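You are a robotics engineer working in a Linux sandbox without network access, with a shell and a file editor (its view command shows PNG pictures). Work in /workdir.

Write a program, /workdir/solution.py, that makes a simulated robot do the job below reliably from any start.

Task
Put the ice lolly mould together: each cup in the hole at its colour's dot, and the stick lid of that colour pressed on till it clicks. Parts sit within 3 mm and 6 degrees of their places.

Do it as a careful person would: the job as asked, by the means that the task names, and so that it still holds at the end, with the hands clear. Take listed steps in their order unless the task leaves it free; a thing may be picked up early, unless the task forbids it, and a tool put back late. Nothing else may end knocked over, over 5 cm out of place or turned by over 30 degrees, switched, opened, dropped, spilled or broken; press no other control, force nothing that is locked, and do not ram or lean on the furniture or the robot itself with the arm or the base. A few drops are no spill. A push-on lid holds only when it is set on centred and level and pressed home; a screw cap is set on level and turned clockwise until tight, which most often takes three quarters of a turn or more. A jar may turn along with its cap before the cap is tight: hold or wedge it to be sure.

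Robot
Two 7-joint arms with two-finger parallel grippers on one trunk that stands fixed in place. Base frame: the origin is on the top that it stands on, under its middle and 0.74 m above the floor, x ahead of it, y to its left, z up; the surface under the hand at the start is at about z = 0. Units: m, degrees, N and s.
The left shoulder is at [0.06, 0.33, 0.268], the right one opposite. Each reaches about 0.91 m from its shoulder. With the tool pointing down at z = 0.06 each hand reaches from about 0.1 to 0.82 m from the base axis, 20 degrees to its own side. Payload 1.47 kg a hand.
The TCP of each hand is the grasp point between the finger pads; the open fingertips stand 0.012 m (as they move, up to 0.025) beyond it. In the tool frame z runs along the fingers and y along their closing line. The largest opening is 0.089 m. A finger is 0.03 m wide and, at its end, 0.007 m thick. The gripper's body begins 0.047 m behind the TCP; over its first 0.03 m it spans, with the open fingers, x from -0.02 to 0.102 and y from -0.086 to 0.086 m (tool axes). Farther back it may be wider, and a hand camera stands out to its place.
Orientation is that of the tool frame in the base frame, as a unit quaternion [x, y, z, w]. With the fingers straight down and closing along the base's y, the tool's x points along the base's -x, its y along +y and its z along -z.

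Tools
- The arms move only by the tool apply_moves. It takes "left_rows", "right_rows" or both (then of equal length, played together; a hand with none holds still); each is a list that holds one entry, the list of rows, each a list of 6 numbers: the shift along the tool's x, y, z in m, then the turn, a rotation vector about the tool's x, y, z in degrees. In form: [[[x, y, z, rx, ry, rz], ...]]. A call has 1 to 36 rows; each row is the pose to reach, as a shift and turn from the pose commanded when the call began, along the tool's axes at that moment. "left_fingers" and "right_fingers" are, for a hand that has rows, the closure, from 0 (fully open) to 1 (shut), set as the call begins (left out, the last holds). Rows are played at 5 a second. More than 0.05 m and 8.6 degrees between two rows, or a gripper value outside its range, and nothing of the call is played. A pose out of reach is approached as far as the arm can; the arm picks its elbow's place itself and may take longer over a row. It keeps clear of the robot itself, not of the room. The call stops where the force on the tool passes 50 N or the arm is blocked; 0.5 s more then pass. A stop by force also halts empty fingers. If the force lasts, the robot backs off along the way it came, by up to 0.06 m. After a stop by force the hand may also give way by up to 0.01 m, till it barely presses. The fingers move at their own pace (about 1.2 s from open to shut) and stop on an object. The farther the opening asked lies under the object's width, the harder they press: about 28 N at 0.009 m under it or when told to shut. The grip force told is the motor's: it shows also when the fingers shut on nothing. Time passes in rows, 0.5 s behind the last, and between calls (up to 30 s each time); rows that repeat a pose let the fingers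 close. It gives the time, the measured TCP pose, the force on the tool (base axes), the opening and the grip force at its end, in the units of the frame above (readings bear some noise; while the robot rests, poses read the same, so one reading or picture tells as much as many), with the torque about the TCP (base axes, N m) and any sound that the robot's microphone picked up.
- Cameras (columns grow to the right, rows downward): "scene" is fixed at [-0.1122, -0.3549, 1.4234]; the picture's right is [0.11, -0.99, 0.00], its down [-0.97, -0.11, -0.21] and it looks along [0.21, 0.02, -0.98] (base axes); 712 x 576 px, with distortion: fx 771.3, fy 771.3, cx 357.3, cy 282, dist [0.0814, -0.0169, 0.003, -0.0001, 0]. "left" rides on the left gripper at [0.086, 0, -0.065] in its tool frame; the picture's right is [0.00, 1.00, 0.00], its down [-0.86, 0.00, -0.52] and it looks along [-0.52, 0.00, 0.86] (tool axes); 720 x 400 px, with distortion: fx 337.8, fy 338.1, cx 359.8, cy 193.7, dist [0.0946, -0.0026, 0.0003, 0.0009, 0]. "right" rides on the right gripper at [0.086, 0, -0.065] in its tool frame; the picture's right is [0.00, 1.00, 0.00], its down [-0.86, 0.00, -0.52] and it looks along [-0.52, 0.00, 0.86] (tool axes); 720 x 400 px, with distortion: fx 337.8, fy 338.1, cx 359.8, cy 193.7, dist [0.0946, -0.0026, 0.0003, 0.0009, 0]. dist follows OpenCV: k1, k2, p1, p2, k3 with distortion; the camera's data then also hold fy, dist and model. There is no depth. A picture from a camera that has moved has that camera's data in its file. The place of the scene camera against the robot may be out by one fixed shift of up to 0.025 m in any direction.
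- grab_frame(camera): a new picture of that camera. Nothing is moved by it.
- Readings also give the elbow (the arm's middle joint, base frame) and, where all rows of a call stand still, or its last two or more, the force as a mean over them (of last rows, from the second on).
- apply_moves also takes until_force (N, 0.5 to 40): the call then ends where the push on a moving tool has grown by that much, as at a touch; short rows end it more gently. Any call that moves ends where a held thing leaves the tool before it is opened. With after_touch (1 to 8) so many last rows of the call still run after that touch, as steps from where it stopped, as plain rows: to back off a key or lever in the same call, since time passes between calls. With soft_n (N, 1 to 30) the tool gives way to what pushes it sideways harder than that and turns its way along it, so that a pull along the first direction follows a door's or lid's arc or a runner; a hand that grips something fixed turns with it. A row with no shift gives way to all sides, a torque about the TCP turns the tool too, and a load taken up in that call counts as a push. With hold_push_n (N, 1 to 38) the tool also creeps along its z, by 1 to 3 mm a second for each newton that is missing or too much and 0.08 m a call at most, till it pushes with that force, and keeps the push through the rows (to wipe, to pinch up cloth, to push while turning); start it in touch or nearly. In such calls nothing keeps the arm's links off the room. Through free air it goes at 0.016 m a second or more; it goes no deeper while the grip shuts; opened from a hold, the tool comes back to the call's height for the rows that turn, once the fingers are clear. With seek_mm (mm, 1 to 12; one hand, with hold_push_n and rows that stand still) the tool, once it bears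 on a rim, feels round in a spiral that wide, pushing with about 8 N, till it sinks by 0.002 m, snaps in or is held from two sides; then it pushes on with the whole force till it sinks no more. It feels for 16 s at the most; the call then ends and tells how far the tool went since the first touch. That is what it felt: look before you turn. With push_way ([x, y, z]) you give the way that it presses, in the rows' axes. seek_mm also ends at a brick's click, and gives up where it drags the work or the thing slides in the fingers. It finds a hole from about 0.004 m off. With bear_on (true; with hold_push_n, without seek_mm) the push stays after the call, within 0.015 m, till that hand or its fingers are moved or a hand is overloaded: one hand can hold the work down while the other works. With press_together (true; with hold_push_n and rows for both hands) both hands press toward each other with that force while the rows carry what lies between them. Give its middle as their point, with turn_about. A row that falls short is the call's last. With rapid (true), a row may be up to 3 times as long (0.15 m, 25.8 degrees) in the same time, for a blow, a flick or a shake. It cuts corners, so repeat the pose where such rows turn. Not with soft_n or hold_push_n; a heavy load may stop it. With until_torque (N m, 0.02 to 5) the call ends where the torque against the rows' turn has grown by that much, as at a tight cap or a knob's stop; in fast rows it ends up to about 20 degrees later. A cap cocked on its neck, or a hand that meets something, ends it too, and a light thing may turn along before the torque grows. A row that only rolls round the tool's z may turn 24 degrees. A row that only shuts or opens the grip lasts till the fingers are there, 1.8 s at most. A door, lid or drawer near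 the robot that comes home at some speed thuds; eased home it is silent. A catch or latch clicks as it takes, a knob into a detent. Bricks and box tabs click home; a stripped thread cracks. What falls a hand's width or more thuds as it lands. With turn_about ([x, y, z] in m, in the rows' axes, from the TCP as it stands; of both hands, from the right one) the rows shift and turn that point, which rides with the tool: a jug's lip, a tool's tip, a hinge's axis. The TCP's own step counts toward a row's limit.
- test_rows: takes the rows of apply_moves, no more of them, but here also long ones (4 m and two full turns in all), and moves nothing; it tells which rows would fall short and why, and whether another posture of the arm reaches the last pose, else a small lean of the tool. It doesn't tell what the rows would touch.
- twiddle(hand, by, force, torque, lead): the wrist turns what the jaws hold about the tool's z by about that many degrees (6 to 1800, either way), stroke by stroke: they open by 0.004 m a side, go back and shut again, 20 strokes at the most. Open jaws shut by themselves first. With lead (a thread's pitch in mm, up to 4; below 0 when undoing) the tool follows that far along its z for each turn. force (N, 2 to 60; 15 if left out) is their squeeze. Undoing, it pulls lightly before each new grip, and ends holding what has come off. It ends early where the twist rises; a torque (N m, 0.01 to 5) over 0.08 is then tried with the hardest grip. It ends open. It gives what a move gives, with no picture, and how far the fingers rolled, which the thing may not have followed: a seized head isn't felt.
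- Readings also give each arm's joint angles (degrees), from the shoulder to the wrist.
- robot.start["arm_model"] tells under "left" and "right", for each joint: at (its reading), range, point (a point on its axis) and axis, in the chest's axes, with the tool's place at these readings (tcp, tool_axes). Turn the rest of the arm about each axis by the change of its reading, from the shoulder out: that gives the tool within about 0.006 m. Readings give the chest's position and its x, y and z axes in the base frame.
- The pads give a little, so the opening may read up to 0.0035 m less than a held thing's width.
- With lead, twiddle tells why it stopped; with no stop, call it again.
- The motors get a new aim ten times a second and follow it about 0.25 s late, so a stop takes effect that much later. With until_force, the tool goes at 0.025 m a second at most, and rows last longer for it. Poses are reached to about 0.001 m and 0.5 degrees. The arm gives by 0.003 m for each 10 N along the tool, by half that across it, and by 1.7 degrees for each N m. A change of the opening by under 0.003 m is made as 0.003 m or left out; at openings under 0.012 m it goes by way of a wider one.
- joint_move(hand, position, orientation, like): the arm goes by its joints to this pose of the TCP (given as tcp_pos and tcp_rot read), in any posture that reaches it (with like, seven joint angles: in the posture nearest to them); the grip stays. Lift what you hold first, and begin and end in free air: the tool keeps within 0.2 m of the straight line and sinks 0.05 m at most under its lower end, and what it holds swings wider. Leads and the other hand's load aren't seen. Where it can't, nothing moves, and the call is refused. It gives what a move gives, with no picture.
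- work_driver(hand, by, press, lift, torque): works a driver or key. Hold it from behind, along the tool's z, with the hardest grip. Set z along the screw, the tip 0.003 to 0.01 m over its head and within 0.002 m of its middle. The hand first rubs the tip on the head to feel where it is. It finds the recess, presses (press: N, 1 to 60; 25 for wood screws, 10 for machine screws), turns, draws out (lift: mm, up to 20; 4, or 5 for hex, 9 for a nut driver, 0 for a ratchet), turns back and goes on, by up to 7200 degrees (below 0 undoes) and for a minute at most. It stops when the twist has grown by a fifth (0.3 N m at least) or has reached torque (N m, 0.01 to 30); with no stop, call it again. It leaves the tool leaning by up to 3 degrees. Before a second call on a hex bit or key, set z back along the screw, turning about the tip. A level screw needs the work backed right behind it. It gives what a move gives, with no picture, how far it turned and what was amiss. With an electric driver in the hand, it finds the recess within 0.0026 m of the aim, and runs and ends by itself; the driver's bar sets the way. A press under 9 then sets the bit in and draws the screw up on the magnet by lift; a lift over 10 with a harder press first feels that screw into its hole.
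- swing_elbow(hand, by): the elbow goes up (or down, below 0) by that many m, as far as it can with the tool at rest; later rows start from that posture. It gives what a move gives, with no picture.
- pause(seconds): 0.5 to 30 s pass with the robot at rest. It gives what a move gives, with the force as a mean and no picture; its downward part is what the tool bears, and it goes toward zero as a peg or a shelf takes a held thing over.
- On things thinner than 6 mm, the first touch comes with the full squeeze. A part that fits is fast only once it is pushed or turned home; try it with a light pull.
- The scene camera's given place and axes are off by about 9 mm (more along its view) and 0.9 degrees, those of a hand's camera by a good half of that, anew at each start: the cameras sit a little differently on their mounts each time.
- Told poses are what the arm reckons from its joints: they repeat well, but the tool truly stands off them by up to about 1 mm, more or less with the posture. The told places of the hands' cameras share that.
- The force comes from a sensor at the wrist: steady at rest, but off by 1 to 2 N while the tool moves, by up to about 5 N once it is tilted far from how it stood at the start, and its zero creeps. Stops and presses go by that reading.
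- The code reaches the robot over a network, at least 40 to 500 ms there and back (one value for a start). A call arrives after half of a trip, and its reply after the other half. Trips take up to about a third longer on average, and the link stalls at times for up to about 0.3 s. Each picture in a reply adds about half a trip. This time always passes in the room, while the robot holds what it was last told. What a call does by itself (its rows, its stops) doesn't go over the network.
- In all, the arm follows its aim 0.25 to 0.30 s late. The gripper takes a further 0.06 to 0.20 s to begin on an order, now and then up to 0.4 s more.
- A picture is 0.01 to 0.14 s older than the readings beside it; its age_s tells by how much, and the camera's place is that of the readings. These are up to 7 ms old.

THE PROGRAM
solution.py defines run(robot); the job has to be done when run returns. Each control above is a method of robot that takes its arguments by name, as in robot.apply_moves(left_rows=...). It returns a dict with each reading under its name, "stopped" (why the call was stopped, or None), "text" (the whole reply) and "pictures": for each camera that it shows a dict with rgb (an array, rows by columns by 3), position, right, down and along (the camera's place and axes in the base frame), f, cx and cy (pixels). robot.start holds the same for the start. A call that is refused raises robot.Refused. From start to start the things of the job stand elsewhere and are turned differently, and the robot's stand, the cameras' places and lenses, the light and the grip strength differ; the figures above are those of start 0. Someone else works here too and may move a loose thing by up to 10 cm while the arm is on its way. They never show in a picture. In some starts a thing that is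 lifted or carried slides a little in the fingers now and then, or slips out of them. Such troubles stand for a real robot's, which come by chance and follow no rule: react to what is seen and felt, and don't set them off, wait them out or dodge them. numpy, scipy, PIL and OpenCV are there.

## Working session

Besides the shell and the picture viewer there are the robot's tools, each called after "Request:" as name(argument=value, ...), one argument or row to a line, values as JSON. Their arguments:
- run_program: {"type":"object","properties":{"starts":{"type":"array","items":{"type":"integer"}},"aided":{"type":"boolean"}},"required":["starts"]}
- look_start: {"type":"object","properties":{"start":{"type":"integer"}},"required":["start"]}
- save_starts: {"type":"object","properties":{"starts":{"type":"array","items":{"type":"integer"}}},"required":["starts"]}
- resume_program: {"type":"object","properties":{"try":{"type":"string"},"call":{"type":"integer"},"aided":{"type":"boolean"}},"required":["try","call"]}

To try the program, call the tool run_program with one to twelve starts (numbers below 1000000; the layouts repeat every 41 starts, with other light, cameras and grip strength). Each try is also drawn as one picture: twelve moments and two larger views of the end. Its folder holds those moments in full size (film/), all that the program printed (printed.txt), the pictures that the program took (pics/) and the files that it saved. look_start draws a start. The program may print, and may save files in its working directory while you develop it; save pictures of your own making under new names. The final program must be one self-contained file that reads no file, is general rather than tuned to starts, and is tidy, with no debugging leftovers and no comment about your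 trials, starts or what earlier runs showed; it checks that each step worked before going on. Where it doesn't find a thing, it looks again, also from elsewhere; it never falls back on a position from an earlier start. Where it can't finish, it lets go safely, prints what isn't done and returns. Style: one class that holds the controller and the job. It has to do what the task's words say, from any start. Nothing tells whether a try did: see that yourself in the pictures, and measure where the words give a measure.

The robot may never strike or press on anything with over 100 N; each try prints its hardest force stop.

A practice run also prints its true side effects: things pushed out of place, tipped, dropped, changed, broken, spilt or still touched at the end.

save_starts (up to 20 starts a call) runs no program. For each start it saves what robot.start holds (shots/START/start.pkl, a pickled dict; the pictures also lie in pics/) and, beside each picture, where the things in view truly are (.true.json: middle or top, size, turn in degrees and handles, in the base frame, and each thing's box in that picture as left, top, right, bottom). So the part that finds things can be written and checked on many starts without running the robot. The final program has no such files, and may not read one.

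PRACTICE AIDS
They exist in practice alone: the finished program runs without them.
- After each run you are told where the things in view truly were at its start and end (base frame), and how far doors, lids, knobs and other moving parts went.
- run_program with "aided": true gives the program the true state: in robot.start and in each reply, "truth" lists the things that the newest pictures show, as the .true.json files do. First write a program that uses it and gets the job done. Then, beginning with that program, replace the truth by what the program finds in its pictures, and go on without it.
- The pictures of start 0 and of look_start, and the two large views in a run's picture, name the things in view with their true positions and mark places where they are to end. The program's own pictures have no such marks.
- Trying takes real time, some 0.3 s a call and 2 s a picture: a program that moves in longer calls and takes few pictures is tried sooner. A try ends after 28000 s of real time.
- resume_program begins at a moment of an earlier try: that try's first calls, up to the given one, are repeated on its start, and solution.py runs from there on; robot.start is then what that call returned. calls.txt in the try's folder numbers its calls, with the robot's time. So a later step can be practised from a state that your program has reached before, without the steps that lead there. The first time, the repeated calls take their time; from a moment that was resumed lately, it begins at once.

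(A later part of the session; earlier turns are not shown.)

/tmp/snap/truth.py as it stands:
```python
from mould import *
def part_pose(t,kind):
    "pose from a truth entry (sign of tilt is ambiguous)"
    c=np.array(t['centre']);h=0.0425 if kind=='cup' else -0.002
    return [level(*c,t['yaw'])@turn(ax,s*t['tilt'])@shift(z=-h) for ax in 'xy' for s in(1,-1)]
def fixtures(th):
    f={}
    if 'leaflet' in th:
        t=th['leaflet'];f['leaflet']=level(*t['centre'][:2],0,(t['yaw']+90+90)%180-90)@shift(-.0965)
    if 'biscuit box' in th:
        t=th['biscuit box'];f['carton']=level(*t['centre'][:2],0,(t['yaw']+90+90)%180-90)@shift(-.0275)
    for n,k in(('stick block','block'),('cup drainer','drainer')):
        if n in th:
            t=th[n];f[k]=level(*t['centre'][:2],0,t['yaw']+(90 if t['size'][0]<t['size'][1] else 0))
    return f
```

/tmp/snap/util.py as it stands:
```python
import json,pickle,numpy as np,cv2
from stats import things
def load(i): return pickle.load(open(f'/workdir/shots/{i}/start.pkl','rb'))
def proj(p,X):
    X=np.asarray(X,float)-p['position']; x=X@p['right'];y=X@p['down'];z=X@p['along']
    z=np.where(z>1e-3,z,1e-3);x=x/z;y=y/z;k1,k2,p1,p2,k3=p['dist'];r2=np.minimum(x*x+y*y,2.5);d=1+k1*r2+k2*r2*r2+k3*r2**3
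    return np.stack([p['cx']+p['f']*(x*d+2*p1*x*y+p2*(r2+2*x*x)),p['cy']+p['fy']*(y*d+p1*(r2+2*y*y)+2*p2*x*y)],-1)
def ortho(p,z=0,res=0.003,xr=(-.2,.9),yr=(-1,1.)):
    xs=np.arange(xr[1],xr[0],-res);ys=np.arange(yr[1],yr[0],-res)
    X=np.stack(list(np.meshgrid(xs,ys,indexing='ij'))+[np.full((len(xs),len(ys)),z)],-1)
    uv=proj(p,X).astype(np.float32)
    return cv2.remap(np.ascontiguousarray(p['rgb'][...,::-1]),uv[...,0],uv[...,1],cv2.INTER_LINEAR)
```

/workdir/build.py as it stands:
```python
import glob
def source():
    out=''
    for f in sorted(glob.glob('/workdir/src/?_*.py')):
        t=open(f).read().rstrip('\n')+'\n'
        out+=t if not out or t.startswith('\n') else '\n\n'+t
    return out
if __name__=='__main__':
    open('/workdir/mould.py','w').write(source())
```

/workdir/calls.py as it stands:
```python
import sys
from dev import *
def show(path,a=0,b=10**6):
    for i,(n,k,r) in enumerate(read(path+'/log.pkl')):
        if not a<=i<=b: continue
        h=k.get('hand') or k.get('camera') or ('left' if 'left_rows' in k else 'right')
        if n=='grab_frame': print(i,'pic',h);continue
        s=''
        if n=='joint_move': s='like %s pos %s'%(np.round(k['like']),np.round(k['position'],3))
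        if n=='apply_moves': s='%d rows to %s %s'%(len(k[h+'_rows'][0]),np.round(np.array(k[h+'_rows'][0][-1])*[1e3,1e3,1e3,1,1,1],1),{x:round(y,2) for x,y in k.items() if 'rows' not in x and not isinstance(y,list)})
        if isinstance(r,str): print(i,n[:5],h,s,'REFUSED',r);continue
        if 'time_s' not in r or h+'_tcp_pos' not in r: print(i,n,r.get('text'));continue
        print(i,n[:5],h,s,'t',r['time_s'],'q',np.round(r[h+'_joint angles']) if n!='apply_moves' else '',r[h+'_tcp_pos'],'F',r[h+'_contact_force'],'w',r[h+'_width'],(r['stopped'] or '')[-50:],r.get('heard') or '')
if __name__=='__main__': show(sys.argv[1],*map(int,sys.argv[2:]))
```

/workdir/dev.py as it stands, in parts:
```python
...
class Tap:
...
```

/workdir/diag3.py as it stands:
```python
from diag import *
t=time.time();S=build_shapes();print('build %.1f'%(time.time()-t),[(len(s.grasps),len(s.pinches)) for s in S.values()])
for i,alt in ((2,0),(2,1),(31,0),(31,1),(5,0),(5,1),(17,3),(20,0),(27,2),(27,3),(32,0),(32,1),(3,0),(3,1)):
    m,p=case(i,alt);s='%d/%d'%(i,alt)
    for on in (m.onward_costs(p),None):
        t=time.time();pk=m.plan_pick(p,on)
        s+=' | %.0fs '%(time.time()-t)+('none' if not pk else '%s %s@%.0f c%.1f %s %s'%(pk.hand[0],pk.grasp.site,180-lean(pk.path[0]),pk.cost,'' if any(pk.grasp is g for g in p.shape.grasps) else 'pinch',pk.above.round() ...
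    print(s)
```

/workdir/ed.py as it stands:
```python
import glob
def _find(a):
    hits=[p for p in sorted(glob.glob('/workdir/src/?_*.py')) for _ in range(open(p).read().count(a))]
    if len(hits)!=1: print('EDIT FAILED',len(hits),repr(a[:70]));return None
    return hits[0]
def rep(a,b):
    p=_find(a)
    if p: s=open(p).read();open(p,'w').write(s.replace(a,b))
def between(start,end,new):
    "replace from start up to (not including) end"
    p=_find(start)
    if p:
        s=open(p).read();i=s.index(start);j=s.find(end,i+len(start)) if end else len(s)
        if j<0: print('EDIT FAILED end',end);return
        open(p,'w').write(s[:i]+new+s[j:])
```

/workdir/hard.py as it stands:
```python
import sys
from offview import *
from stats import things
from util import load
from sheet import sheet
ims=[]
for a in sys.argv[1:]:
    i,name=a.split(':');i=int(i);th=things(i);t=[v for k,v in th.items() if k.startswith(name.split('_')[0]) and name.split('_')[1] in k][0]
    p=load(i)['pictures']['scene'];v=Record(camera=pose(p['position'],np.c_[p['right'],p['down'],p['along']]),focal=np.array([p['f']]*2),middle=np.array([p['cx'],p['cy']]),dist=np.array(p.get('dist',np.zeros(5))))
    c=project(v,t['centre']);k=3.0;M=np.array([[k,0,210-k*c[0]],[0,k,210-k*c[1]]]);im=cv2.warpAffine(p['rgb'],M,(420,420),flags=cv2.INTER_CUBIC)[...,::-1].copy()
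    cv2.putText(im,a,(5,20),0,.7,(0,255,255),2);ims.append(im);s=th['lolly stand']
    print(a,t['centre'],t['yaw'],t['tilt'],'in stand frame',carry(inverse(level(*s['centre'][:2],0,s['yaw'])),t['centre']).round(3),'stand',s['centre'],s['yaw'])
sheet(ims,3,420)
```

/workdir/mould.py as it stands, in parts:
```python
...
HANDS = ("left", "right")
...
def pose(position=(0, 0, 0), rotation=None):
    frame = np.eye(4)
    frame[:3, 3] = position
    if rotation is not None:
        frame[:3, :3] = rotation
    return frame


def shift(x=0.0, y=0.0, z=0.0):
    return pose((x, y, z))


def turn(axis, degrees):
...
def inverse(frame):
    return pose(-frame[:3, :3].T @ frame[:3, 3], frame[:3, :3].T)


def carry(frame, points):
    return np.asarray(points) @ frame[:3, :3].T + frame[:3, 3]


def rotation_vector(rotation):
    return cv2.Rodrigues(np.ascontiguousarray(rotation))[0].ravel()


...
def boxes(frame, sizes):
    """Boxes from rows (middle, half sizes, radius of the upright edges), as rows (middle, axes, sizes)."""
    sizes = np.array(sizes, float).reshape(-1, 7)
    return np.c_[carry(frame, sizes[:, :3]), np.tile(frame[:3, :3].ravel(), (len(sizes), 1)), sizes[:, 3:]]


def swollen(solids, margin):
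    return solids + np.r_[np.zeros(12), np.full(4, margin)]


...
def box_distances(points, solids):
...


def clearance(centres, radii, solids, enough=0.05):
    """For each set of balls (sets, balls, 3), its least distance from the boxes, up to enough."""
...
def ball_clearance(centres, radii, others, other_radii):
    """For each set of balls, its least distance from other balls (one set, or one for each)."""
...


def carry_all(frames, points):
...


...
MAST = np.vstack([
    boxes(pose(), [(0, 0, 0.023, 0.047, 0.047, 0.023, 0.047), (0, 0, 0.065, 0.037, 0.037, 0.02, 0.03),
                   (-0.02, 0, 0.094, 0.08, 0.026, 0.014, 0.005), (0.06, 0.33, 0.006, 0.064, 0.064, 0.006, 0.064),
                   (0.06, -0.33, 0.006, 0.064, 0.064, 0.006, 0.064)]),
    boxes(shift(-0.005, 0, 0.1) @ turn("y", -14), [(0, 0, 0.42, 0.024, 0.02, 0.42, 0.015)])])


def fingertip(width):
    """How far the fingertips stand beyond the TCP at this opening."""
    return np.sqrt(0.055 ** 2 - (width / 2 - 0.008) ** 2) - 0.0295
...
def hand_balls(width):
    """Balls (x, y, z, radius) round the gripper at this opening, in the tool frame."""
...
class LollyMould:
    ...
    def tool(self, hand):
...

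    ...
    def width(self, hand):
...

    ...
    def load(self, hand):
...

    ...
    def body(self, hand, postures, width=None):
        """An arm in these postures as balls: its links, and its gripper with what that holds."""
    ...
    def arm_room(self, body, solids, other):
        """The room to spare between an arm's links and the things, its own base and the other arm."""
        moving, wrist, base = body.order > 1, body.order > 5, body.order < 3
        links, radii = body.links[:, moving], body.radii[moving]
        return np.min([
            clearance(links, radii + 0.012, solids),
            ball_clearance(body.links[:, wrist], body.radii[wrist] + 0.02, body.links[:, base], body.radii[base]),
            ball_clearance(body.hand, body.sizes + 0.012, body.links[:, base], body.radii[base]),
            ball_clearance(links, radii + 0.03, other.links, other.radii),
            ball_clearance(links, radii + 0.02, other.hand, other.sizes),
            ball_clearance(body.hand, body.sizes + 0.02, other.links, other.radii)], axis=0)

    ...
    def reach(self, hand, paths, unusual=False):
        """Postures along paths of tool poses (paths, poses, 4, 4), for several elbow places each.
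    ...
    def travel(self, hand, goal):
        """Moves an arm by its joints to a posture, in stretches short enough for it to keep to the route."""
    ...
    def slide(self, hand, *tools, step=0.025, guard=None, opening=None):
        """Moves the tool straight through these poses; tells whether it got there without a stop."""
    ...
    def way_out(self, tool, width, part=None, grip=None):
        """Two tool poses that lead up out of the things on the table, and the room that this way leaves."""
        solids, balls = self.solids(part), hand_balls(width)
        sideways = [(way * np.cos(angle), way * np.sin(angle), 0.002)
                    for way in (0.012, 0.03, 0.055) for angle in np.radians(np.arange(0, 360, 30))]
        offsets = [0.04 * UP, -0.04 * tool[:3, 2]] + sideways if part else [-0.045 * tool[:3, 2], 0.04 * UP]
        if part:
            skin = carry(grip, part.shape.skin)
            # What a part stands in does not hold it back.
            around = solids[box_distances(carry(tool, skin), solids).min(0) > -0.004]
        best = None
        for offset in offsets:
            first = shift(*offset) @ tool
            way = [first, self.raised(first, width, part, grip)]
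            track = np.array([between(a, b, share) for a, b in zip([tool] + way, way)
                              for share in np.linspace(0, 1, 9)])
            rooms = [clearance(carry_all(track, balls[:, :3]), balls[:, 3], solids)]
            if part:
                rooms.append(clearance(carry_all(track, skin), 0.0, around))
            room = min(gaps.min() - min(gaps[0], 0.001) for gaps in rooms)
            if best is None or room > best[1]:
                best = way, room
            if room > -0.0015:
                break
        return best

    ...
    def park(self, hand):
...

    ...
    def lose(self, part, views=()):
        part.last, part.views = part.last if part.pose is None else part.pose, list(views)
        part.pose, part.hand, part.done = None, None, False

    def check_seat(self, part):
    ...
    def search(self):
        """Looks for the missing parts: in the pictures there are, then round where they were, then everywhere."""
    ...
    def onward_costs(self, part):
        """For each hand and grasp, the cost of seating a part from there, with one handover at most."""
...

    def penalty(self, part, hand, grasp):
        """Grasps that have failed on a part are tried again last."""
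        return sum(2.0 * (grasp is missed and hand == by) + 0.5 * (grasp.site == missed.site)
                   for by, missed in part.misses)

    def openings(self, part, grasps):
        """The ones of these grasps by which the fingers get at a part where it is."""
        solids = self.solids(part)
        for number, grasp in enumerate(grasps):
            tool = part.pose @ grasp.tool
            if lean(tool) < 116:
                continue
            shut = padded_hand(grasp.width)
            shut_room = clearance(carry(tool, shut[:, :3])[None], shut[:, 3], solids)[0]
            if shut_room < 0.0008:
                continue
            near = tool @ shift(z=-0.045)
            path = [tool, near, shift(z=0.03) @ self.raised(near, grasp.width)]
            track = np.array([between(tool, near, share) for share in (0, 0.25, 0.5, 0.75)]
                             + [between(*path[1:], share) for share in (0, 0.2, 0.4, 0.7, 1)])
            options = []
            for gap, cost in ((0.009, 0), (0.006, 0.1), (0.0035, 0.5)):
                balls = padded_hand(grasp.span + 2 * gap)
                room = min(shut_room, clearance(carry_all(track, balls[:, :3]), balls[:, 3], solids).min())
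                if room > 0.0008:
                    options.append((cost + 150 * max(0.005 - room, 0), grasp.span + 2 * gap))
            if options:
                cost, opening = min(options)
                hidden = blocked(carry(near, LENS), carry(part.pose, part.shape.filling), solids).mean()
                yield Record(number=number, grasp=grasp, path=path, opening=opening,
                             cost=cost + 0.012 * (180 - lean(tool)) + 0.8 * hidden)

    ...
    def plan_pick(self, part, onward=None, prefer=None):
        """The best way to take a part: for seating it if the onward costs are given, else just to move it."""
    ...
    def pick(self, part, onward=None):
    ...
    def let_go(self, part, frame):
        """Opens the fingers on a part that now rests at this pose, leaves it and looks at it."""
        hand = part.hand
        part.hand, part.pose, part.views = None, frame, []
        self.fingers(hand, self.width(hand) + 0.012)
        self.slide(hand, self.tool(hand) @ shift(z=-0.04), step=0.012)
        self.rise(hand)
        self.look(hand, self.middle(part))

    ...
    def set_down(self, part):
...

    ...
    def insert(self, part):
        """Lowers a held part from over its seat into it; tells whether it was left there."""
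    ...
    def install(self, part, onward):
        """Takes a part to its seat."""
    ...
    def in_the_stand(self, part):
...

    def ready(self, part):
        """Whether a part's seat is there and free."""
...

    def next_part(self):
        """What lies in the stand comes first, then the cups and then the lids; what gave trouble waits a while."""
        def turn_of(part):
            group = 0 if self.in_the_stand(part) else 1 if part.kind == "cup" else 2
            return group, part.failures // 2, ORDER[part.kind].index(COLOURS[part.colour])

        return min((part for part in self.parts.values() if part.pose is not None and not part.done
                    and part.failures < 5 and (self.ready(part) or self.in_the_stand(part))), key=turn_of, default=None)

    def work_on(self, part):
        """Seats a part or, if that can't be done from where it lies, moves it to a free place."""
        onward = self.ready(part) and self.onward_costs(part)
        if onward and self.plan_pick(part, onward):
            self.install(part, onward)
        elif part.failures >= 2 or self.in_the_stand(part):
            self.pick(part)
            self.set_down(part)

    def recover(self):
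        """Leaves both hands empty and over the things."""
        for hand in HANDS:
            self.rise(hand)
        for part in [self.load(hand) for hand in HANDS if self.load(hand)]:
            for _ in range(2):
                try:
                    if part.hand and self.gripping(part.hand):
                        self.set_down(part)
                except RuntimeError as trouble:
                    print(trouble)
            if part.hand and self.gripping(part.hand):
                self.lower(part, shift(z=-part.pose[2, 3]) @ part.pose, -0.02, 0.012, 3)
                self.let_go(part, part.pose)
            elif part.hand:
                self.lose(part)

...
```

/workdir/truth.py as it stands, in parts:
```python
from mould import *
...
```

```bash
cd /workdir && cat > /tmp/e4.py <<'E'
from ed import *
rep('''    boxes(shift(-0.005, 0, 0.1) @ turn("y", -14), [(0, 0, 0.42, 0.024, 0.02, 0.42, 0.015)])])
''','''    boxes(shift(-0.005, 0, 0.1) @ turn("y", -14), [(0, 0, 0.42, 0.024, 0.02, 0.42, 0.015)])])
COLUMNS = boxes(pose(), [(0.06, y, 0.16, 0.052, 0.052, 0.16, 0.052) for y in (0.33, -0.33)])
# The arms refuse to bring their hands closer than this to the robot's body.
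KEEP_OFF = swollen(np.vstack([MAST[MAST[:, 2] > 0.01], COLUMNS]), 0.022)
''')
rep('''            ball_clearance(body.hand, body.sizes + 0.012, body.links[:, base], body.radii[base]),
''','''            ball_clearance(body.hand, body.sizes + 0.02, body.links[:, base], body.radii[base]),
            clearance(body.hand, body.sizes, KEEP_OFF),
''')
rep('''            rooms = [clearance(carry_all(track, balls[:, :3]), balls[:, 3], solids)]
''','''            rooms = [clearance(carry_all(track, balls[:, :3]), balls[:, 3], np.vstack([solids, KEEP_OFF]))]
''')
between('''    def penalty(self''','''    def openings(''','''    def penalty(self, part, hand, grasp):
        """Grasps that have failed on a part are tried again last, and only once."""
        repeats = sum(grasp is missed and hand == by for by, missed in part.misses)
        return np.inf if repeats > 1 else 2.0 * repeats + sum(
            0.5 * (grasp.site == missed.site) for _, missed in part.misses)

''')
rep('''        part.pose, part.hand, part.done = None, None, False
''','''        part.pose, part.hand, part.done, part.misses = None, None, False, []
''')
rep('''        part.hand, part.pose, part.views = None, frame, []
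''','''        part.hand, part.pose, part.views, part.misses = None, frame, [], []
''')
between('''    def work_on(self''','''    def recover(''','''    def work_on(self, part):
        """Seats a part or, if that can't be done from where it lies or fails repeatedly, moves it to a free place."""
        onward = self.ready(part) and part.failures != 3 and self.onward_costs(part)
        if onward and self.plan_pick(part, onward):
            self.install(part, onward)
        elif part.failures >= 2 or self.in_the_stand(part):
            self.pick(part)
            self.set_down(part)

''')
rep('''part.failures < 5 and''','''part.failures < 6 and''')
E
PYTHONPATH=. python /tmp/e4.py && python build.py && cat diag.py | head -40 && timeout 500 python diag3.py
```

```text
from offplan import *
CASES={2:('lid','green',1),17:('lid','orange',0),20:('lid','orange',0),27:('lid','green',0),31:('lid','blue',1),5:('cup','yellow',1),32:('lid','green',1),3:('lid','green',1)}
def case(i,alt=None):
    m=world(i)
    for h in HANDS: setq(m,h,PARKED[h])
    k,c,late=CASES[i];p=m.parts[k,COLOURS.index(c)]
    if late:
        for q in m.parts.values():
            if q is not p and (q.kind=='cup' or k=='lid'): q.pose=m.seat(q);q.done=True
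    t=things(i)[c+(' lolly cup' if k=='cup' else ' stick lid')]
    if alt is not None: p.pose=part_pose(t,k)[alt]
    return m,p
if __name__=='__main__':
  for i,alt in ((2,0),(2,1),(31,0),(31,1),(5,0),(5,1),(17,2),(17,3),(20,0),(20,1),(27,2),(27,3)):
    m,p=case(i,alt);O=list(m.openings(p));S=m.solids(p);s='%d/%d z%s n%d'%(i,alt,p.pose[:3,2],len(O))
    for h in HANDS:
        if not O: break
        idx,Q,st=m.reach(h,np.array([o.path for o in O]));other=m.body(OTHER[h],PARKED[OTHER[h]]);best=None
        for j,q in zip(idx,Q):
            b=m.body(h,q,O[j].opening);mv,wr,ba=b.order>1,b.order>5,b.order<3;L,R=b.links[:,mv],b.radii[mv]
            t=np.array([clearance(L,R+.012,S),ball_clearance(b.links[:,wr],b.radii[wr]+.02,b.links[:,ba],b.radii[ba]),ball_clearance(b.hand,b.sizes+.012,b.links[:,ba],b.radii[ba]),ball_clearance(L,R+.03,other.links,other.radii),ball_clearance(L,R+.02,other.hand,other.sizes),ball_clearance(b.hand,b.sizes+.02,other.links,other.radii)]).min(1)
            if best is None or t.min()>best[0].min(): best=t,O[j].grasp.site,180-lean(O[j].path[0])
        s+=' | %s ik%d'%(h[0],len(set(idx)))+(' %s %s@%.0f'%((np.minimum(best[0],.099)*1e3).astype(int),*best[1:]) if best else '')
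    print(s)
  print({k:len(v.shape.grasps) for k,v in m.parts.items() if k[1]==0})
build 2.9 [(186, 906), (414, 1436)]
2/0 | 1s r skirt@12 c3.3  [  77  -39  -43  153  157  -71 -154] | 1s r stick@51 c2.3 pinch [ 58 -29  11 158 -21  95 -98]
2/1 | 2s none | 1s r tip@42 c2.2 pinch [-18 -29  -1 153   3  98 140]
31/0 | 1s r skirt@12 c3.5  [ 114  -46  -44  153  160  -69 -103] | 1s r skirt@12 c1.5  [ 114  -46  -44  153  160  -69 -103]
31/1 | 1s none | 2s r stick@42 c1.9 pinch [  65  -24    0  148    0   97 -135]
5/0 | 0s l body@23 c3.2  [-18 -39  -1 155   3  86   8] | 0s l body@23 c1.4  [-18 -39  -1 155   3  86   8]
5/1 | 0s l neck@37 c5.2  [-20 -18  -1 143   3  92   5] | 0s l rim@37 c1.1 pinch [-20 -15  -1 140   3  92   5]
17/3 | 1s r stick@18 c3.3  [  6 -34  -6 154  15  66  64] | 1s l tip@3 c0.9 pinch [66 44  0 59  0 80 -3]
20/0 | 1s r stick@12 c4.5  [  90  -41  -28  153  152  -56 -144] | 1s r tip@18 c1.8 pinch [ 27 -42  -4 157  10  77 158]
27/2 | 0s none | 0s l stick@62 c2.3 pinch [  78   21   26  114  -69   85 -161]
27/3 | 0s r stick@12 c4.0  [ 69 -50 -20 160 -25  77 -44] | 1s r tip@33 c1.8 pinch [   1  -43  -11  162   22   77 -124]
32/0 | 1s none | 1s l tip@20 c1.4 pinch [ 75   5   0 116  12  75 -20]
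32/1 | 1s r edges@18 c5.5  [ 138  -39  -36  150  144  -50 -143] | 2s r edges@18 c3.1  [ 138  -39  -36  150  144  -50 -143]
3/0 | 1s none | 1s r tip@35 c1.6 pinch [ 70  17   1 103  13  94  -3]
3/1 | 1s none | 3s none
```

```bash
cd /workdir && cp solution.py harness.py && cat > probe.py <<'E'
from spy import *
def main(robot):
    r=Tap(robot);m=LollyMould(r)
    for h in HANDS: m.slide(h, shift(z=max(0.36 - m.tool(h)[2, 3], 0)) @ m.tool(h), step=0.04)
    out=[]
    m.park('left')
    h='right'
    for target,name in (((0,0),'mast'),((0.06,-0.33),'col')):
      for bearing in ((0,-45,-80) if name=='mast' else (0,60)):
        for yaw,tilt in ((0,0),(90,0),(180,0),(180,-40),(90,40)):
            d=np.array([np.cos(np.radians(bearing)),np.sin(np.radians(bearing))])
            def T(r_,z):
                R=turn('z',bearing)@turn('y',abs(tilt))@turn('z',yaw)@turn('y',180)
                return shift(*(np.array(target)+d*r_),z)@R
            path=np.array([[T(0.27,0.25),T(0.27,0.03)]])
            idx,Q,st=m.reach(h,path)
            if not len(idx): out.append((name,bearing,yaw,tilt,'noik'));continue
            q=Q[st.argmin(),0]
            try: m.travel(h,q)
            except RuntimeError as e: out.append((name,bearing,yaw,tilt,str(e)));continue
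            tools=[T(x,0.03) for x in np.linspace(0.27,0.03,35)]
            rows=[]
            for t in tools:
                row=inverse(m.tool(h))@t;rows.append([*row[:3,3].tolist(),*np.degrees(rotation_vector(row[:3,:3])).tolist()])
            a=r.test_rows(right_rows=[rows])
            out.append((name,bearing,yaw,tilt,a['text'],tools,q,m.width(h)))
    pickle.dump(out,open('probe.pkl','wb'))
E
cat > solution.py <<'E'
import sys;sys.path.insert(0,'/workdir')
from probe import main
def run(robot): main(robot)
E
python hard.py 3:green_lid 32:green_lid 31:blue_lid
```

```text
3:green_lid [0.1, 0.003, 0.02] -14.0 108 in stand frame [-0.258 -0.075  0.02 ] stand [0.362, 0.064, 0.033] -3.0
32:green_lid [0.104, -0.029, 0.02] 178.0 108 in stand frame [-0.068  0.208  0.02 ] stand [0.229, 0.15, 0.033] 127.0
31:blue_lid [0.129, -0.228, 0.02] -78.0 108 in stand frame [-0.136 -0.385  0.02 ] stand [0.305, 0.141, 0.033] -6.0
```

Request:
run_program(
  starts=[0],
  aided=true,
)

```text
start 0: the program ran to its end; ended at 54 s after 34 calls; force stops 0; side effects: none; picture: runs/019_start0/film.png
truly, at the start (base frame, m): lolly stand middle [0.326, -0.311, 0.033], turned -56.0 degrees; red lolly cup middle [0.205, -0.097, 0.048], turned -89.0 degrees; yellow lolly cup middle [0.172, 0.085, 0.043], turned 8.0 degrees; blue lolly cup middle [0.274, -0.01, 0.048], turned -89.0 degrees; green lolly cup middle [0.373, -0.052, 0.043], turned 28.0 degrees; purple lolly cup middle [0.318, 0.103, 0.043], turned 136.0 degrees; orange lolly cup middle [0.135, -0.098, 0.048], turned -89.0 degrees; red stick lid middle [0.456, -0.554, 0.02], turned 117.0 degrees; yellow stick lid middle [0.284, -0.71, 0.02], turned 66.0 degrees; blue stick lid middle [0.079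, -0.591, 0.02], turned 132.0 degrees; green stick lid middle [0.022, -0.482, 0.02], turned -141.0 degrees; purple stick lid middle [0.354, -0.635, 0.054], turned -10.0 degrees; orange stick lid middle [0.29, -0.507, 0.054], turned -90.0 degrees; leaflet middle [0.579, -0.313, 0.133], turned -96.0 degrees; biscuit box middle [0.65, 0.23, 0.055], turned -82.0 degrees; cup drainer middle [0.205, -0.054, 0.012], turned -89.0 degrees
truly, at the end (base frame, m): lolly stand middle [0.326, -0.311, 0.033], turned -56.0 degrees; red lolly cup middle [0.205, -0.097, 0.048], turned -89.0 degrees; yellow lolly cup middle [0.172, 0.085, 0.043], turned 8.0 degrees; green lolly cup middle [0.373, -0.052, 0.043], turned 28.0 degrees; purple lolly cup middle [0.318, 0.103, 0.043], turned 136.0 degrees; orange lolly cup middle [0.135, -0.098, 0.048], turned -89.0 degrees; red stick lid middle [0.456, -0.554, 0.02], turned 117.0 degrees; yellow stick lid middle [0.284, -0.71, 0.02], turned 66.0 degrees; blue stick lid middle [0.079, -0.591, 0.02], turned 132.0 degrees; green stick lid middle [0.022, -0.482, 0.02], turned -141.0 degrees; purple stick lid middle [0.354, -0.635, 0.054], turned -10.0 degrees; orange stick lid middle [0.29, -0.507, 0.054], turned -90.0 degrees; cup drainer middle [0.205, -0.054, 0.012], turned -89.0 degrees
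```

```bash
cd /workdir && cp harness.py solution.py && python - <<'E'
from offplan import *
import pickle,re
out=pickle.load(open('runs/019_start0/probe.pkl','rb'))
for o in out:
    if len(o)<6: print(o);continue
    t=o[4]
    k=re.search(r'row (\d+)',t)
    s=''
    if k:
        k=int(k.group(1));T=o[5][max(k-2,0)];b=hand_balls(o[7]);H=carry(T,b[:,:3])
        d=box_distances(H,MAST[MAST[:,2]>.01])-b[:,3:];i,j=np.unravel_index(d.argmin(),d.shape)
        e=box_distances(H,COLUMNS)-b[:,3:];i2=np.unravel_index(e.argmin(),e.shape)[0]
        s='last ok r=%.3f mast %.3f box%d %s col %.3f %s'%(np.linspace(.27,.03,35)[max(k-2,0)],d.min(),j,b[i,:3].round(2),e.min(),b[i2,:3].round(2))
    print(o[:4],s,'|',re.sub(r'\s+',' ',t)[t.find('row'):][:110])
E
```

```text
('mast', 0, 0, 0) last ok r=0.122 mast -0.017 box2 [ 0.09  0.   -0.08] col 0.198 [ 0.    0.08 -0.07] | row 23, 24, 25, 26, 27, 28, 29, 30, 31, 32, 33, 34, 35 (row 23: the arm would meet the robot's body; short by 
('mast', 0, 90, 0) last ok r=0.115 mast -0.018 box2 [ 0.    0.08 -0.07] col 0.173 [ 0.09  0.   -0.08] | row 24, 25, 26, 27, 28, 29, 30, 31, 32, 33, 34, 35 (row 24: the arm would meet the robot's body; short by 0.00
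('mast', 0, 180, 0) last ok r=0.072 mast -0.017 box2 [ 0.    0.02 -0.08] col 0.191 [ 0.    0.08 -0.07] | row 30, 31, 32, 33, 34, 35 (row 30: the arm would meet the robot's body; short by 0.006 m and 0.0 degrees; no 
('mast', 0, 180, -40) last ok r=0.051 mast 0.007 box2 [-0.04  0.   -0.1 ] col 0.193 [ 0.    0.08 -0.07] | row 33, 34, 35 (row 33: the arm would meet the robot's body; short by 0.007 m and 0.0 degrees; no clear postur
('mast', 0, 90, 40) last ok r=0.079 mast -0.013 box2 [ 0.    0.06 -0.04] col 0.177 [ 0.09  0.   -0.08] | row 29, 30, 31, 32, 33, 34, 35 (row 29: the arm would meet the robot's body; short by 0.008 m and 0.0 degrees;
('mast', -45, 0, 0, 'noik')
('mast', -45, 90, 0, 'noik')
('mast', -45, 180, 0, 'noik')
('mast', -45, 180, -40) last ok r=0.051 mast 0.009 box2 [-0.01 -0.02 -0.06] col 0.118 [ 0.    0.04 -0.17] | row 33, 34, 35 (row 33: the arm would meet the robot's body; short by 0.007 m and 0.0 degrees; no clear postur
('mast', -45, 90, 40) last ok r=0.178 mast 0.079 box2 [-0.01  0.05  0.01] col 0.038 [ 0.09  0.   -0.08] | row 15, 16, 17, 18, 19, 20, 21, 22, 23, 24, 25, 26, 27, 28, 29, 30, 31, 32, 33, 34, 35 (row 15: the arm would 
('mast', -80, 0, 0, 'noik')
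('mast', -80, 90, 0, 'noik')
('mast', -80, 180, 0, 'noik')
('mast', -80, 180, -40, 'noik')
('mast', -80, 90, 40, 'noik')
('col', 0, 0, 0, 'noik')
('col', 0, 90, 0, 'noik')
('col', 0, 180, 0, 'noik')
('col', 0, 180, -40) last ok r=0.086 mast 0.253 box2 [ 0.   -0.08 -0.07] col 0.031 [-0.01  0.05  0.01] | row 28, 29, 30, 31, 32, 33, 34, 35 (row 28: the arm would meet the robot's body; short by 0.004 m and 0.0 degr
('col', 0, 90, 40) last ok r=0.136 mast 0.303 box0 [-0.01  0.05  0.01] col 0.038 [0.   0.05 0.01] | row 21, 22, 23, 24, 25, 26, 27, 28, 29, 30, 31, 32, 33, 34, 35 (row 21: the arm would meet the robot's body; s
('col', 60, 0, 0, 'noik')
('col', 60, 90, 0, 'noik')
('col', 60, 180, 0, 'noik')
('col', 60, 180, -40) last ok r=0.086 mast 0.123 box2 [ 0.   -0.04 -0.17] col 0.031 [-0.01  0.05  0.01] | row 28, 29, 30, 31, 32, 33, 34, 35 (row 28: the arm would meet the robot's body; short by 0.006 m and 0.0 degr
('col', 60, 90, 40) last ok r=0.122 mast 0.111 box2 [-0.04  0.   -0.11] col 0.024 [0.   0.05 0.01] | row 23, 24, 25, 26, 27, 28, 29, 30, 31, 32, 33, 34, 35 (row 23: the arm would meet the robot's body; short by 
```

```bash
cd /workdir && cat > /tmp/e5.py <<'E'
from ed import *
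between('''COLUMNS = boxes(''','''

def fingertip''','''# The room round the arms' own columns, into which they refuse to bring a hand.
KEEP_OFF = boxes(pose(), [(0.06, y, 0.16, 0.076, 0.076, 0.16, 0.076) for y in (0.33, -0.33)])
''')
E
PYTHONPATH=. python /tmp/e5.py && python build.py && timeout 500 python diag3.py
```

```text
build 2.8 [(186, 906), (414, 1436)]
2/0 | 2s none | 1s r stick@51 c2.3 pinch [ 58 -29  11 158 -21  95 -98]
2/1 | 2s none | 1s r tip@57 c2.8 pinch [-44 -15  -4 149  10 102 121]
31/0 | 1s r skirt@12 c3.5  [ 114  -46  -44  153  160  -69 -103] | 1s r skirt@12 c1.5  [ 114  -46  -44  153  160  -69 -103]
31/1 | 1s none | 1s r stick@42 c1.9 pinch [  65  -24    0  148    0   97 -135]
5/0 | 0s l body@23 c3.2  [-18 -39  -1 155   3  86   8] | 0s l body@23 c1.4  [-18 -39  -1 155   3  86   8]
5/1 | 0s l neck@37 c5.2  [-20 -18  -1 143   3  92   5] | 0s l rim@37 c1.1 pinch [-20 -15  -1 140   3  92   5]
17/3 | 1s r stick@18 c3.3  [  6 -34  -6 154  15  66  64] | 1s l tip@3 c0.9 pinch [66 44  0 59  0 80 -3]
20/0 | 1s r stick@12 c4.5  [  90  -41  -28  153  152  -56 -144] | 1s r tip@18 c1.8 pinch [ 27 -42  -4 157  10  77 158]
27/2 | 0s none | 0s l stick@62 c2.3 pinch [  78   21   26  114  -69   85 -161]
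27/3 | 0s r stick@12 c4.0  [ 69 -50 -20 160 -25  77 -44] | 1s r tip@33 c1.8 pinch [   1  -43  -11  162   22   77 -124]
32/0 | 1s l stick@12 c2.7  [ 85  -2   0 124  -2  70  -7] | 1s l stick@12 c0.7  [ 85  -2   0 124  -2  70  -7]
32/1 | 1s l skirt@18 c2.8  [ 85   1   0 121  -2  76  -6] | 1s l skirt@18 c0.7  [ 85   1   0 121  -2  76  -6]
3/0 | 1s r stick@12 c2.8  [ 82  -7   0 129   1  69   5] | 1s r stick@12 c0.8  [ 82  -7   0 129   1  69   5]
3/1 | 0s r edges@18 c4.5  [ 81   0   0 121   2  76   5] | 1s l tip@20 c1.4 pinch [ 78   1   0 121  10  76 152]
```

Request:
run_program(
  starts=[2,20,5,32,14,18],
  aided=true,
)

```text
start 2: the program ran to its end; ended at 936 s after 498 calls; force stops 0; side effects: none; picture: runs/020_start2/film.png
truly, at the start (base frame, m): lolly stand middle [0.31, -0.146, 0.033], turned -63.0 degrees; red lolly cup middle [0.29, 0.109, 0.048], turned -92.0 degrees; yellow lolly cup middle [0.223, 0.197, 0.048], turned -92.0 degrees; blue lolly cup middle [0.459, 0.104, 0.043], turned 2.0 degrees; green lolly cup middle [0.474, -0.017, 0.043], turned 107.0 degrees; purple lolly cup middle [0.293, 0.195, 0.048], turned -92.0 degrees; orange lolly cup middle [0.321, 0.021, 0.043], turned 180.0 degrees; red stick lid middle [0.5, -0.378, 0.02], turned -129.0 degrees; yellow stick lid middle [0.244, -0.606, 0.02], turned -79.0 degrees; blue stick lid middle [0.248, -0.47, 0.054], turned 23.0 degrees; green stick lid middle [0.182, -0.32, 0.02], turned -62.0 degrees; purple stick lid middle [0.404, -0.432, 0.054], turned -92.0 degrees; orange stick lid middle [0.337, -0.344, 0.054], turned -92.0 degrees; stick block middle [0.336, -0.387, 0.028], turned -92.0 degrees; cup drainer middle [0.292, 0.152, 0.012], turned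 -92.0 degrees; leaflet middle [0.627, -0.088, 0.133], turned -90.0 degrees
truly, at the end (base frame, m): lolly stand middle [0.31, -0.146, 0.033], turned -63.0 degrees; red lolly cup middle [0.306, -0.07, 0.054], turned -63.0 degrees; yellow lolly cup middle [0.336, -0.131, 0.054], turned -63.0 degrees; blue lolly cup middle [0.369, -0.192, 0.054], turned 118.0 degrees; green lolly cup middle [0.251, -0.098, 0.054], turned -63.0 degrees; purple lolly cup middle [0.281, -0.161, 0.054], turned 117.0 degrees; orange lolly cup middle [0.312, -0.22, 0.054], turned -63.0 degrees; red stick lid middle [0.306, -0.07, 0.087], turned -62.0 degrees; yellow stick lid middle [0.336, -0.131, 0.087], turned 117.0 degrees; blue stick lid middle [0.369, -0.192, 0.087], turned 118.0 degrees; green stick lid middle [0.251, -0.098, 0.087], turned -62.0 degrees; purple stick lid middle [0.281, -0.161, 0.087], turned 116.0 degrees; orange stick lid middle [0.312, -0.22, 0.087], turned -63.0 degrees
The mould is put together.
real 1347 (robot 1192) sim 936 calls 498

start 20: the program ran to its end; ended at 1115 s after 613 calls; force stops 0; side effects: none; picture: runs/020_start20/film.png
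truly, at the start (base frame, m): lolly stand middle [0.271, -0.115, 0.033], turned 172.0 degrees; red lolly cup middle [0.243, 0.035, 0.048], turned -90.0 degrees; yellow lolly cup middle [0.172, 0.121, 0.048], turned -90.0 degrees; blue lolly cup middle [0.486, 0.208, 0.043], turned 57.0 degrees; green lolly cup middle [0.436, 0.053, 0.043], turned -87.0 degrees; purple lolly cup middle [0.327, 0.246, 0.043], turned -67.0 degrees; orange lolly cup middle [0.173, 0.035, 0.048], turned -90.0 degrees; red stick lid middle [0.478, -0.293, 0.02], turned 43.0 degrees; yellow stick lid middle [0.34, -0.393, 0.054], turned -90.0 degrees; green stick lid middle [0.212, -0.268, 0.02], turned 122.0 degrees; purple stick lid middle [0.539, -0.494, 0.02], turned 119.0 degrees; orange stick lid middle [0.244, -0.174, 0.025], turned 134.0 degrees; leaflet middle [0.654, -0.133, 0.133], turned -94.0 degrees; cup drainer middle [0.243, 0.078, 0.012], turned -90.0 degrees; stick block middle [0.34, -0.35, 0.028], turned -90.0 degrees
truly, at the end (base frame, m): lolly stand middle [0.271, -0.115, 0.033], turned 172.0 degrees; red lolly cup middle [0.335, -0.154, 0.054], turned 173.0 degrees; yellow lolly cup middle [0.267, -0.147, 0.054], turned -8.0 degrees; blue lolly cup middle [0.2, -0.136, 0.054], turned -8.0 degrees; green lolly cup middle [0.342, -0.093, 0.054], turned 172.0 degrees; purple lolly cup middle [0.276, -0.084, 0.054], turned 173.0 degrees; orange lolly cup middle [0.207, -0.074, 0.054], turned -8.0 degrees; red stick lid middle [0.335, -0.154, 0.087], turned -9.0 degrees; yellow stick lid middle [0.267, -0.147, 0.087], turned 172.0 degrees; blue stick lid middle [0.2, -0.136, 0.087], turned 172.0 degrees; green stick lid middle [0.342, -0.093, 0.087], turned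 171.0 degrees; purple stick lid middle [0.276, -0.084, 0.087], turned -9.0 degrees; orange stick lid middle [0.207, -0.074, 0.087], turned 172.0 degrees
the purple cup has slipped out of the hand
the purple lid has slipped out of the hand
The mould is put together.
real 1523 (robot 1344) sim 1114 calls 613

start 5: the program ran to its end; ended at 1143 s after 580 calls; force stops 0; side effects: none; picture: runs/020_start5/film.png
truly, at the start (base frame, m): lolly stand middle [0.282, 0.032, 0.033], turned 23.0 degrees; red lolly cup middle [0.354, 0.204, 0.048], turned -96.0 degrees; yellow lolly cup middle [0.192, 0.356, 0.015], turned -63.0 degrees; blue lolly cup middle [0.437, 0.39, 0.043], turned 7.0 degrees; green lolly cup middle [0.424, 0.198, 0.048], turned -96.0 degrees; orange lolly cup middle [0.196, 0.24, 0.043], turned -68.0 degrees; red stick lid middle [0.487, -0.202, 0.02], turned 40.0 degrees; yellow stick lid middle [0.376, -0.404, 0.02], turned 70.0 degrees; blue stick lid middle [0.252, -0.389, 0.02], turned 60.0 degrees; green stick lid middle [0.265, -0.157, 0.052], turned 106.0 degrees; purple stick lid middle [0.601, -0.194, 0.02], turned 164.0 degrees; orange stick lid middle [0.36, -0.133, 0.02], turned 80.0 degrees; stick block middle [0.34, -0.25, 0.028], turned -90.0 degrees; cup drainer middle [0.358, 0.247, 0.012], turned -96.0 degrees; leaflet middle [0.656, 0.118, 0.133], turned -88.0 degrees
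truly, at the end (base frame, m): lolly stand middle [0.282, 0.032, 0.033], turned 23.0 degrees; red lolly cup middle [0.207, 0.034, 0.054], turned -158.0 degrees; yellow lolly cup middle [0.27, 0.061, 0.054], turned 23.0 degrees; blue lolly cup middle [0.332, 0.087, 0.054], turned 24.0 degrees; green lolly cup middle [0.232, -0.022, 0.054], turned -157.0 degrees; purple lolly cup middle [0.293, 0.004, 0.054], turned 23.0 degrees; orange lolly cup middle [0.356, 0.03, 0.054], turned 23.0 degrees; red stick lid middle [0.207, 0.034, 0.087], turned 23.0 degrees; yellow stick lid middle [0.27, 0.061, 0.087], turned -157.0 degrees; blue stick lid middle [0.332, 0.087, 0.087], turned -156.0 degrees; green stick lid middle [0.232, -0.022, 0.087], turned -158.0 degrees; purple stick lid middle [0.293, 0.004, 0.087], turned 22.0 degrees; orange stick lid middle [0.356, 0.03, 0.087], turned -157.0 degrees
The mould is put together.
real 1698 (robot 1528) sim 1143 calls 580

start 32: the program ran to its end; ended at 821 s after 468 calls; force stops 0; side effects: none; picture: runs/020_start32/film.png
truly, at the start (base frame, m): lolly stand middle [0.229, 0.15, 0.033], turned 127.0 degrees; red lolly cup middle [0.375, 0.359, 0.048], turned -100.0 degrees; blue lolly cup middle [0.412, 0.555, 0.043], turned -55.0 degrees; green lolly cup middle [0.444, 0.347, 0.048], turned -100.0 degrees; purple lolly cup middle [0.331, 0.551, 0.043], turned 86.0 degrees; orange lolly cup middle [0.307, 0.371, 0.048], turned -100.0 degrees; red stick lid middle [0.417, -0.043, 0.054], turned -93.0 degrees; yellow stick lid middle [0.342, -0.125, 0.054], turned -93.0 degrees; blue stick lid middle [0.261, -0.168, 0.052], turned -27.0 degrees; green stick lid middle [0.104, -0.029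, 0.02], turned 178.0 degrees; purple stick lid middle [0.282, -0.279, 0.02], turned 111.0 degrees; orange stick lid middle [0.347, -0.039, 0.054], turned -93.0 degrees; stick block middle [0.344, -0.082, 0.028], turned -93.0 degrees; leaflet middle [0.625, 0.196, 0.133], turned -85.0 degrees; cup drainer middle [0.383, 0.402, 0.012], turned -100.0 degrees
truly, at the end (base frame, m): lolly stand middle [0.229, 0.15, 0.033], turned 127.0 degrees; red lolly cup middle [0.245, 0.076, 0.054], turned -53.0 degrees; yellow lolly cup middle [0.203, 0.131, 0.054], turned 127.0 degrees; blue lolly cup middle [0.163, 0.187, 0.054], turned 127.0 degrees; green lolly cup middle [0.293, 0.115, 0.054], turned 127.0 degrees; purple lolly cup middle [0.253, 0.168, 0.054], turned -53.0 degrees; orange lolly cup middle [0.212, 0.224, 0.054], turned -53.0 degrees; red stick lid middle [0.245, 0.076, 0.087], turned -54.0 degrees; yellow stick lid middle [0.203, 0.131, 0.087], turned -54.0 degrees; blue stick lid middle [0.163, 0.187, 0.087], turned -53.0 degrees; green stick lid middle [0.293, 0.115, 0.087], turned -53.0 degrees; purple stick lid middle [0.253, 0.168, 0.087], turned -52.0 degrees; orange stick lid middle [0.212, 0.224, 0.087], turned 126.0 degrees
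The mould is put together.
real 1228 (robot 1070) sim 821 calls 468

start 14: the program ran to its end; ended at 884 s after 506 calls; force stops 0; side effects: none; picture: runs/020_start14/film.png
truly, at the start (base frame, m): lolly stand middle [0.371, 0.101, 0.033], turned 166.0 degrees; red lolly cup middle [0.331, 0.227, 0.043], turned 180.0 degrees; yellow lolly cup middle [0.085, 0.216, 0.043], turned -67.0 degrees; blue lolly cup middle [0.515, 0.38, 0.043], turned -169.0 degrees; green lolly cup middle [0.493, 0.285, 0.043], turned 85.0 degrees; purple lolly cup middle [0.34, 0.363, 0.048], turned -90.0 degrees; orange lolly cup middle [0.27, 0.277, 0.048], turned -90.0 degrees; red stick lid middle [0.457, -0.075, 0.02], turned 19.0 degrees; yellow stick lid middle [0.257, -0.286, 0.054], turned -79.0 degrees; blue stick lid middle [0.188, -0.299, 0.054], turned -79.0 degrees; green stick lid middle [0.103, -0.045, 0.02], turned -95.0 degrees; purple stick lid middle [0.44, -0.236, 0.02], turned 35.0 degrees; orange stick lid middle [0.242, -0.202, 0.054], turned -79.0 degrees; cup drainer middle [0.34, 0.32, 0.012], turned -90.0 degrees; leaflet middle [0.651, 0.08, 0.133], turned -88.0 degrees; stick block middle [0.249, -0.244, 0.028], turned -79.0 degrees
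truly, at the end (base frame, m): lolly stand middle [0.372, 0.101, 0.033], turned 166.0 degrees; red lolly cup middle [0.429, 0.054, 0.054], turned 167.0 degrees; yellow lolly cup middle [0.364, 0.07, 0.054], turned -13.0 degrees; blue lolly cup middle [0.298, 0.087, 0.054], turned -15.0 degrees; green lolly cup middle [0.445, 0.115, 0.054], turned 166.0 degrees; purple lolly cup middle [0.378, 0.133, 0.054], turned -14.0 degrees; orange lolly cup middle [0.312, 0.149, 0.054], turned -14.0 degrees; red stick lid middle [0.429, 0.054, 0.087], turned 167.0 degrees; yellow stick lid middle [0.364, 0.07, 0.087], turned 167.0 degrees; blue stick lid middle [0.298, 0.087, 0.087], turned -15.0 degrees; green stick lid middle [0.445, 0.115, 0.087], turned 166.0 degrees; purple stick lid middle [0.378, 0.133, 0.087], turned 166.0 degrees; orange stick lid middle [0.312, 0.149, 0.087], turned -14.0 degrees
The mould is put together.
real 1349 (robot 1183) sim 884 calls 506

start 18: the program ran to its end; ended at 939 s after 566 calls; force stops 1, the hardest at 50 N; side effects: none; picture: runs/020_start18/film.png
truly, at the start (base frame, m): lolly stand middle [0.262, 0.04, 0.033], turned 24.0 degrees; red lolly cup middle [0.34, 0.227, 0.048], turned -90.0 degrees; yellow lolly cup middle [0.177, 0.384, 0.043], turned 51.0 degrees; blue lolly cup middle [0.497, 0.29, 0.043], turned 107.0 degrees; green lolly cup middle [0.41, 0.227, 0.048], turned -90.0 degrees; purple lolly cup middle [0.34, 0.313, 0.048], turned -90.0 degrees; orange lolly cup middle [0.165, 0.231, 0.043], turned 33.0 degrees; red stick lid middle [0.415, -0.128, 0.02], turned 122.0 degrees; yellow stick lid middle [0.271, -0.335, 0.054], turned -102.0 degrees; blue stick lid middle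 [0.173, -0.277, 0.054], turned -62.0 degrees; green stick lid middle [0.227, -0.118, 0.02], turned 166.0 degrees; purple stick lid middle [0.339, -0.35, 0.054], turned -102.0 degrees; orange stick lid middle [0.289, -0.251, 0.054], turned -102.0 degrees; cup drainer middle [0.34, 0.27, 0.012], turned -90.0 degrees; leaflet middle [0.641, 0.043, 0.133], turned -91.0 degrees; stick block middle [0.28, -0.293, 0.028], turned -102.0 degrees
truly, at the end (base frame, m): lolly stand middle [0.262, 0.04, 0.033], turned 24.0 degrees; red lolly cup middle [0.187, 0.04, 0.054], turned -156.0 degrees; yellow lolly cup middle [0.249, 0.067, 0.054], turned 24.0 degrees; blue lolly cup middle [0.311, 0.095, 0.054], turned 24.0 degrees; green lolly cup middle [0.212, -0.017, 0.054], turned 24.0 degrees; purple lolly cup middle [0.274, 0.011, 0.054], turned 23.0 degrees; orange lolly cup middle [0.336, 0.041, 0.054], turned 24.0 degrees; red stick lid middle [0.187, 0.04, 0.087], turned -156.0 degrees; yellow stick lid middle [0.249, 0.067, 0.087], turned -156.0 degrees; blue stick lid middle [0.311, 0.095, 0.087], turned -156.0 degrees; green stick lid middle [0.212, -0.017, 0.087], turned -157.0 degrees; purple stick lid middle [0.274, 0.011, 0.087], turned -158.0 degrees; orange stick lid middle [0.336, 0.041, 0.087], turned -156.0 degrees
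no hand gets at the yellow cup
no hand gets at the yellow cup
no hand gets at the yellow cup
no hand gets at the yellow cup
no hand gets at the yellow cup
The mould is put together.
real 1411 (robot 1227) sim 939 calls 566
```

```bash
cd /workdir && ls runs/020_start18; grep -n -E "yellow cup|afresh|inspect" runs/020_start18/trace.txt | cut -c1-150 | head -50; python calls.py runs/020_start18 | grep -iE "passed|50 N|over" | cut -c1-250 | head; grep -n -B4 "slipped" runs/020_start20/trace.txt | cut -c1-160
```

```text
calls.txt
film
film.png
log.pkl
pics
printed.txt
solution.py
trace.txt
19:  97  178  work_on yellow cup
20:  97  178   plan_pick yellow cup left neck @30 o0.044 c2.0 e[ 0.7 -0.1 -0.8] t1/0 y-0
21:  97  178   plan_pick yellow cup left neck @30 o0.044 c2.0 e[ 0.7 -0.1 -0.8] t1/0 y-0
22: 102  184   plan_pick yellow cup left neck @30 o0.044 c1.1 e[ 0.2  0.  -1. ] t0/0 y-0
23: 107  194   take left yellow cup neck w0.0256 e[ 0.4 -0.4 -0.6] t0/0 y0
24: 110  197   track_load yellow cup same n87 0.95 off [ 0.3 -0. ] ry-1 e[-0.7 -1.1  0.5] t0/0 y0
25: 113  201    track_load yellow cup same n90 0.95 off [0.4 0.1] ry-0 e[-1.3 -1.   0.4] t0/0 y-0
26: 113  201   look_at_seat yellow cup stand [-0.3 -0.1]
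27: 113  201   insert yellow cup
28: 114  206    lower yellow cup 0.065 0.015 -> 0.0654 
29: 115  206     track_load yellow cup same n88 0.95 off [0.4 0.5] ry-0 e[-0.8 -1.2 -0.4] t0/1 y0
30: 115  206    look_at_seat yellow cup stand [-0.4 -0.6]
31: 116  209    lower yellow cup 0.015 0.005 -> 0.0150 
32: 117  212    lower yellow cup -0.008 0.003 -> -0.0002 STOP
33: 122  217     lose yellow cup
34: 122  217    let_go yellow cup False e[-22.1  -9.1   8.3] t112/0 y14
35: 122  217  work_on yellow cup
36: 122  217   plan_pick yellow cup None
37: 122  217   plan_pick yellow cup None
38: 122  217  !! work_on yellow cup no hand gets at the yellow cup
40: 122  217  work_on yellow cup
41: 122  217   plan_pick yellow cup None
42: 122  217   plan_pick yellow cup None
43: 122  217  !! work_on yellow cup no hand gets at the yellow cup
45: 122  217  work_on yellow cup
46: 122  217   plan_pick yellow cup None
47: 122  217  !! work_on yellow cup no hand gets at the yellow cup
49: 122  217  work_on yellow cup
50: 122  217   plan_pick yellow cup None
51: 122  217   plan_pick yellow cup None
52: 122  217  !! work_on yellow cup no hand gets at the yellow cup
54: 122  217  work_on yellow cup
55: 122  217   plan_pick yellow cup None
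56: 122  217   plan_pick yellow cup None
57: 122  217  !! work_on yellow cup no hand gets at the yellow cup
88: 167  297     lose yellow cup
114: 225  392     lose yellow cup
267: 557  924  inspect
77- 204  396   plan_pick purple cup right neck @0 o0.044 c0.6 e[ 0.6  0.8 -1.2] t0/0 y-0
78- 212  409   plan_pick purple cup right neck @0 o0.044 c-0.3 e[ 0.3  0.5 -1.1] t0/0 y0
79- 217  420   take right purple cup neck w0.0256 e[ 0.6  0.5 -0.7] t0/0 y0
80- 220  423    lose purple cup
81: 220  423   !! track_load purple cup the purple cup has slipped out of the hand
82: 220  423  !! work_on purple cup the purple cup has slipped out of the hand
--
215- 484  884   plan_pick purple lid right skirt @3 o0.072 c2.1 e[ 0.2 -0.3 -1.2] t108/108 y-1
216- 490  894   plan_pick purple lid right skirt @3 o0.072 c1.2 e[-0.6  0.1 -0.5] t108/108 y-1
217- 495  908   take right purple lid skirt w0.0528 e[-0.9 -0.4 -0.8] t109/108 y-1
218- 498  911    lose purple lid
219: 498  911   !! track_load purple lid the purple lid has slipped out of the hand
220: 498  911  !! work_on purple lid the purple lid has slipped out of the hand
```

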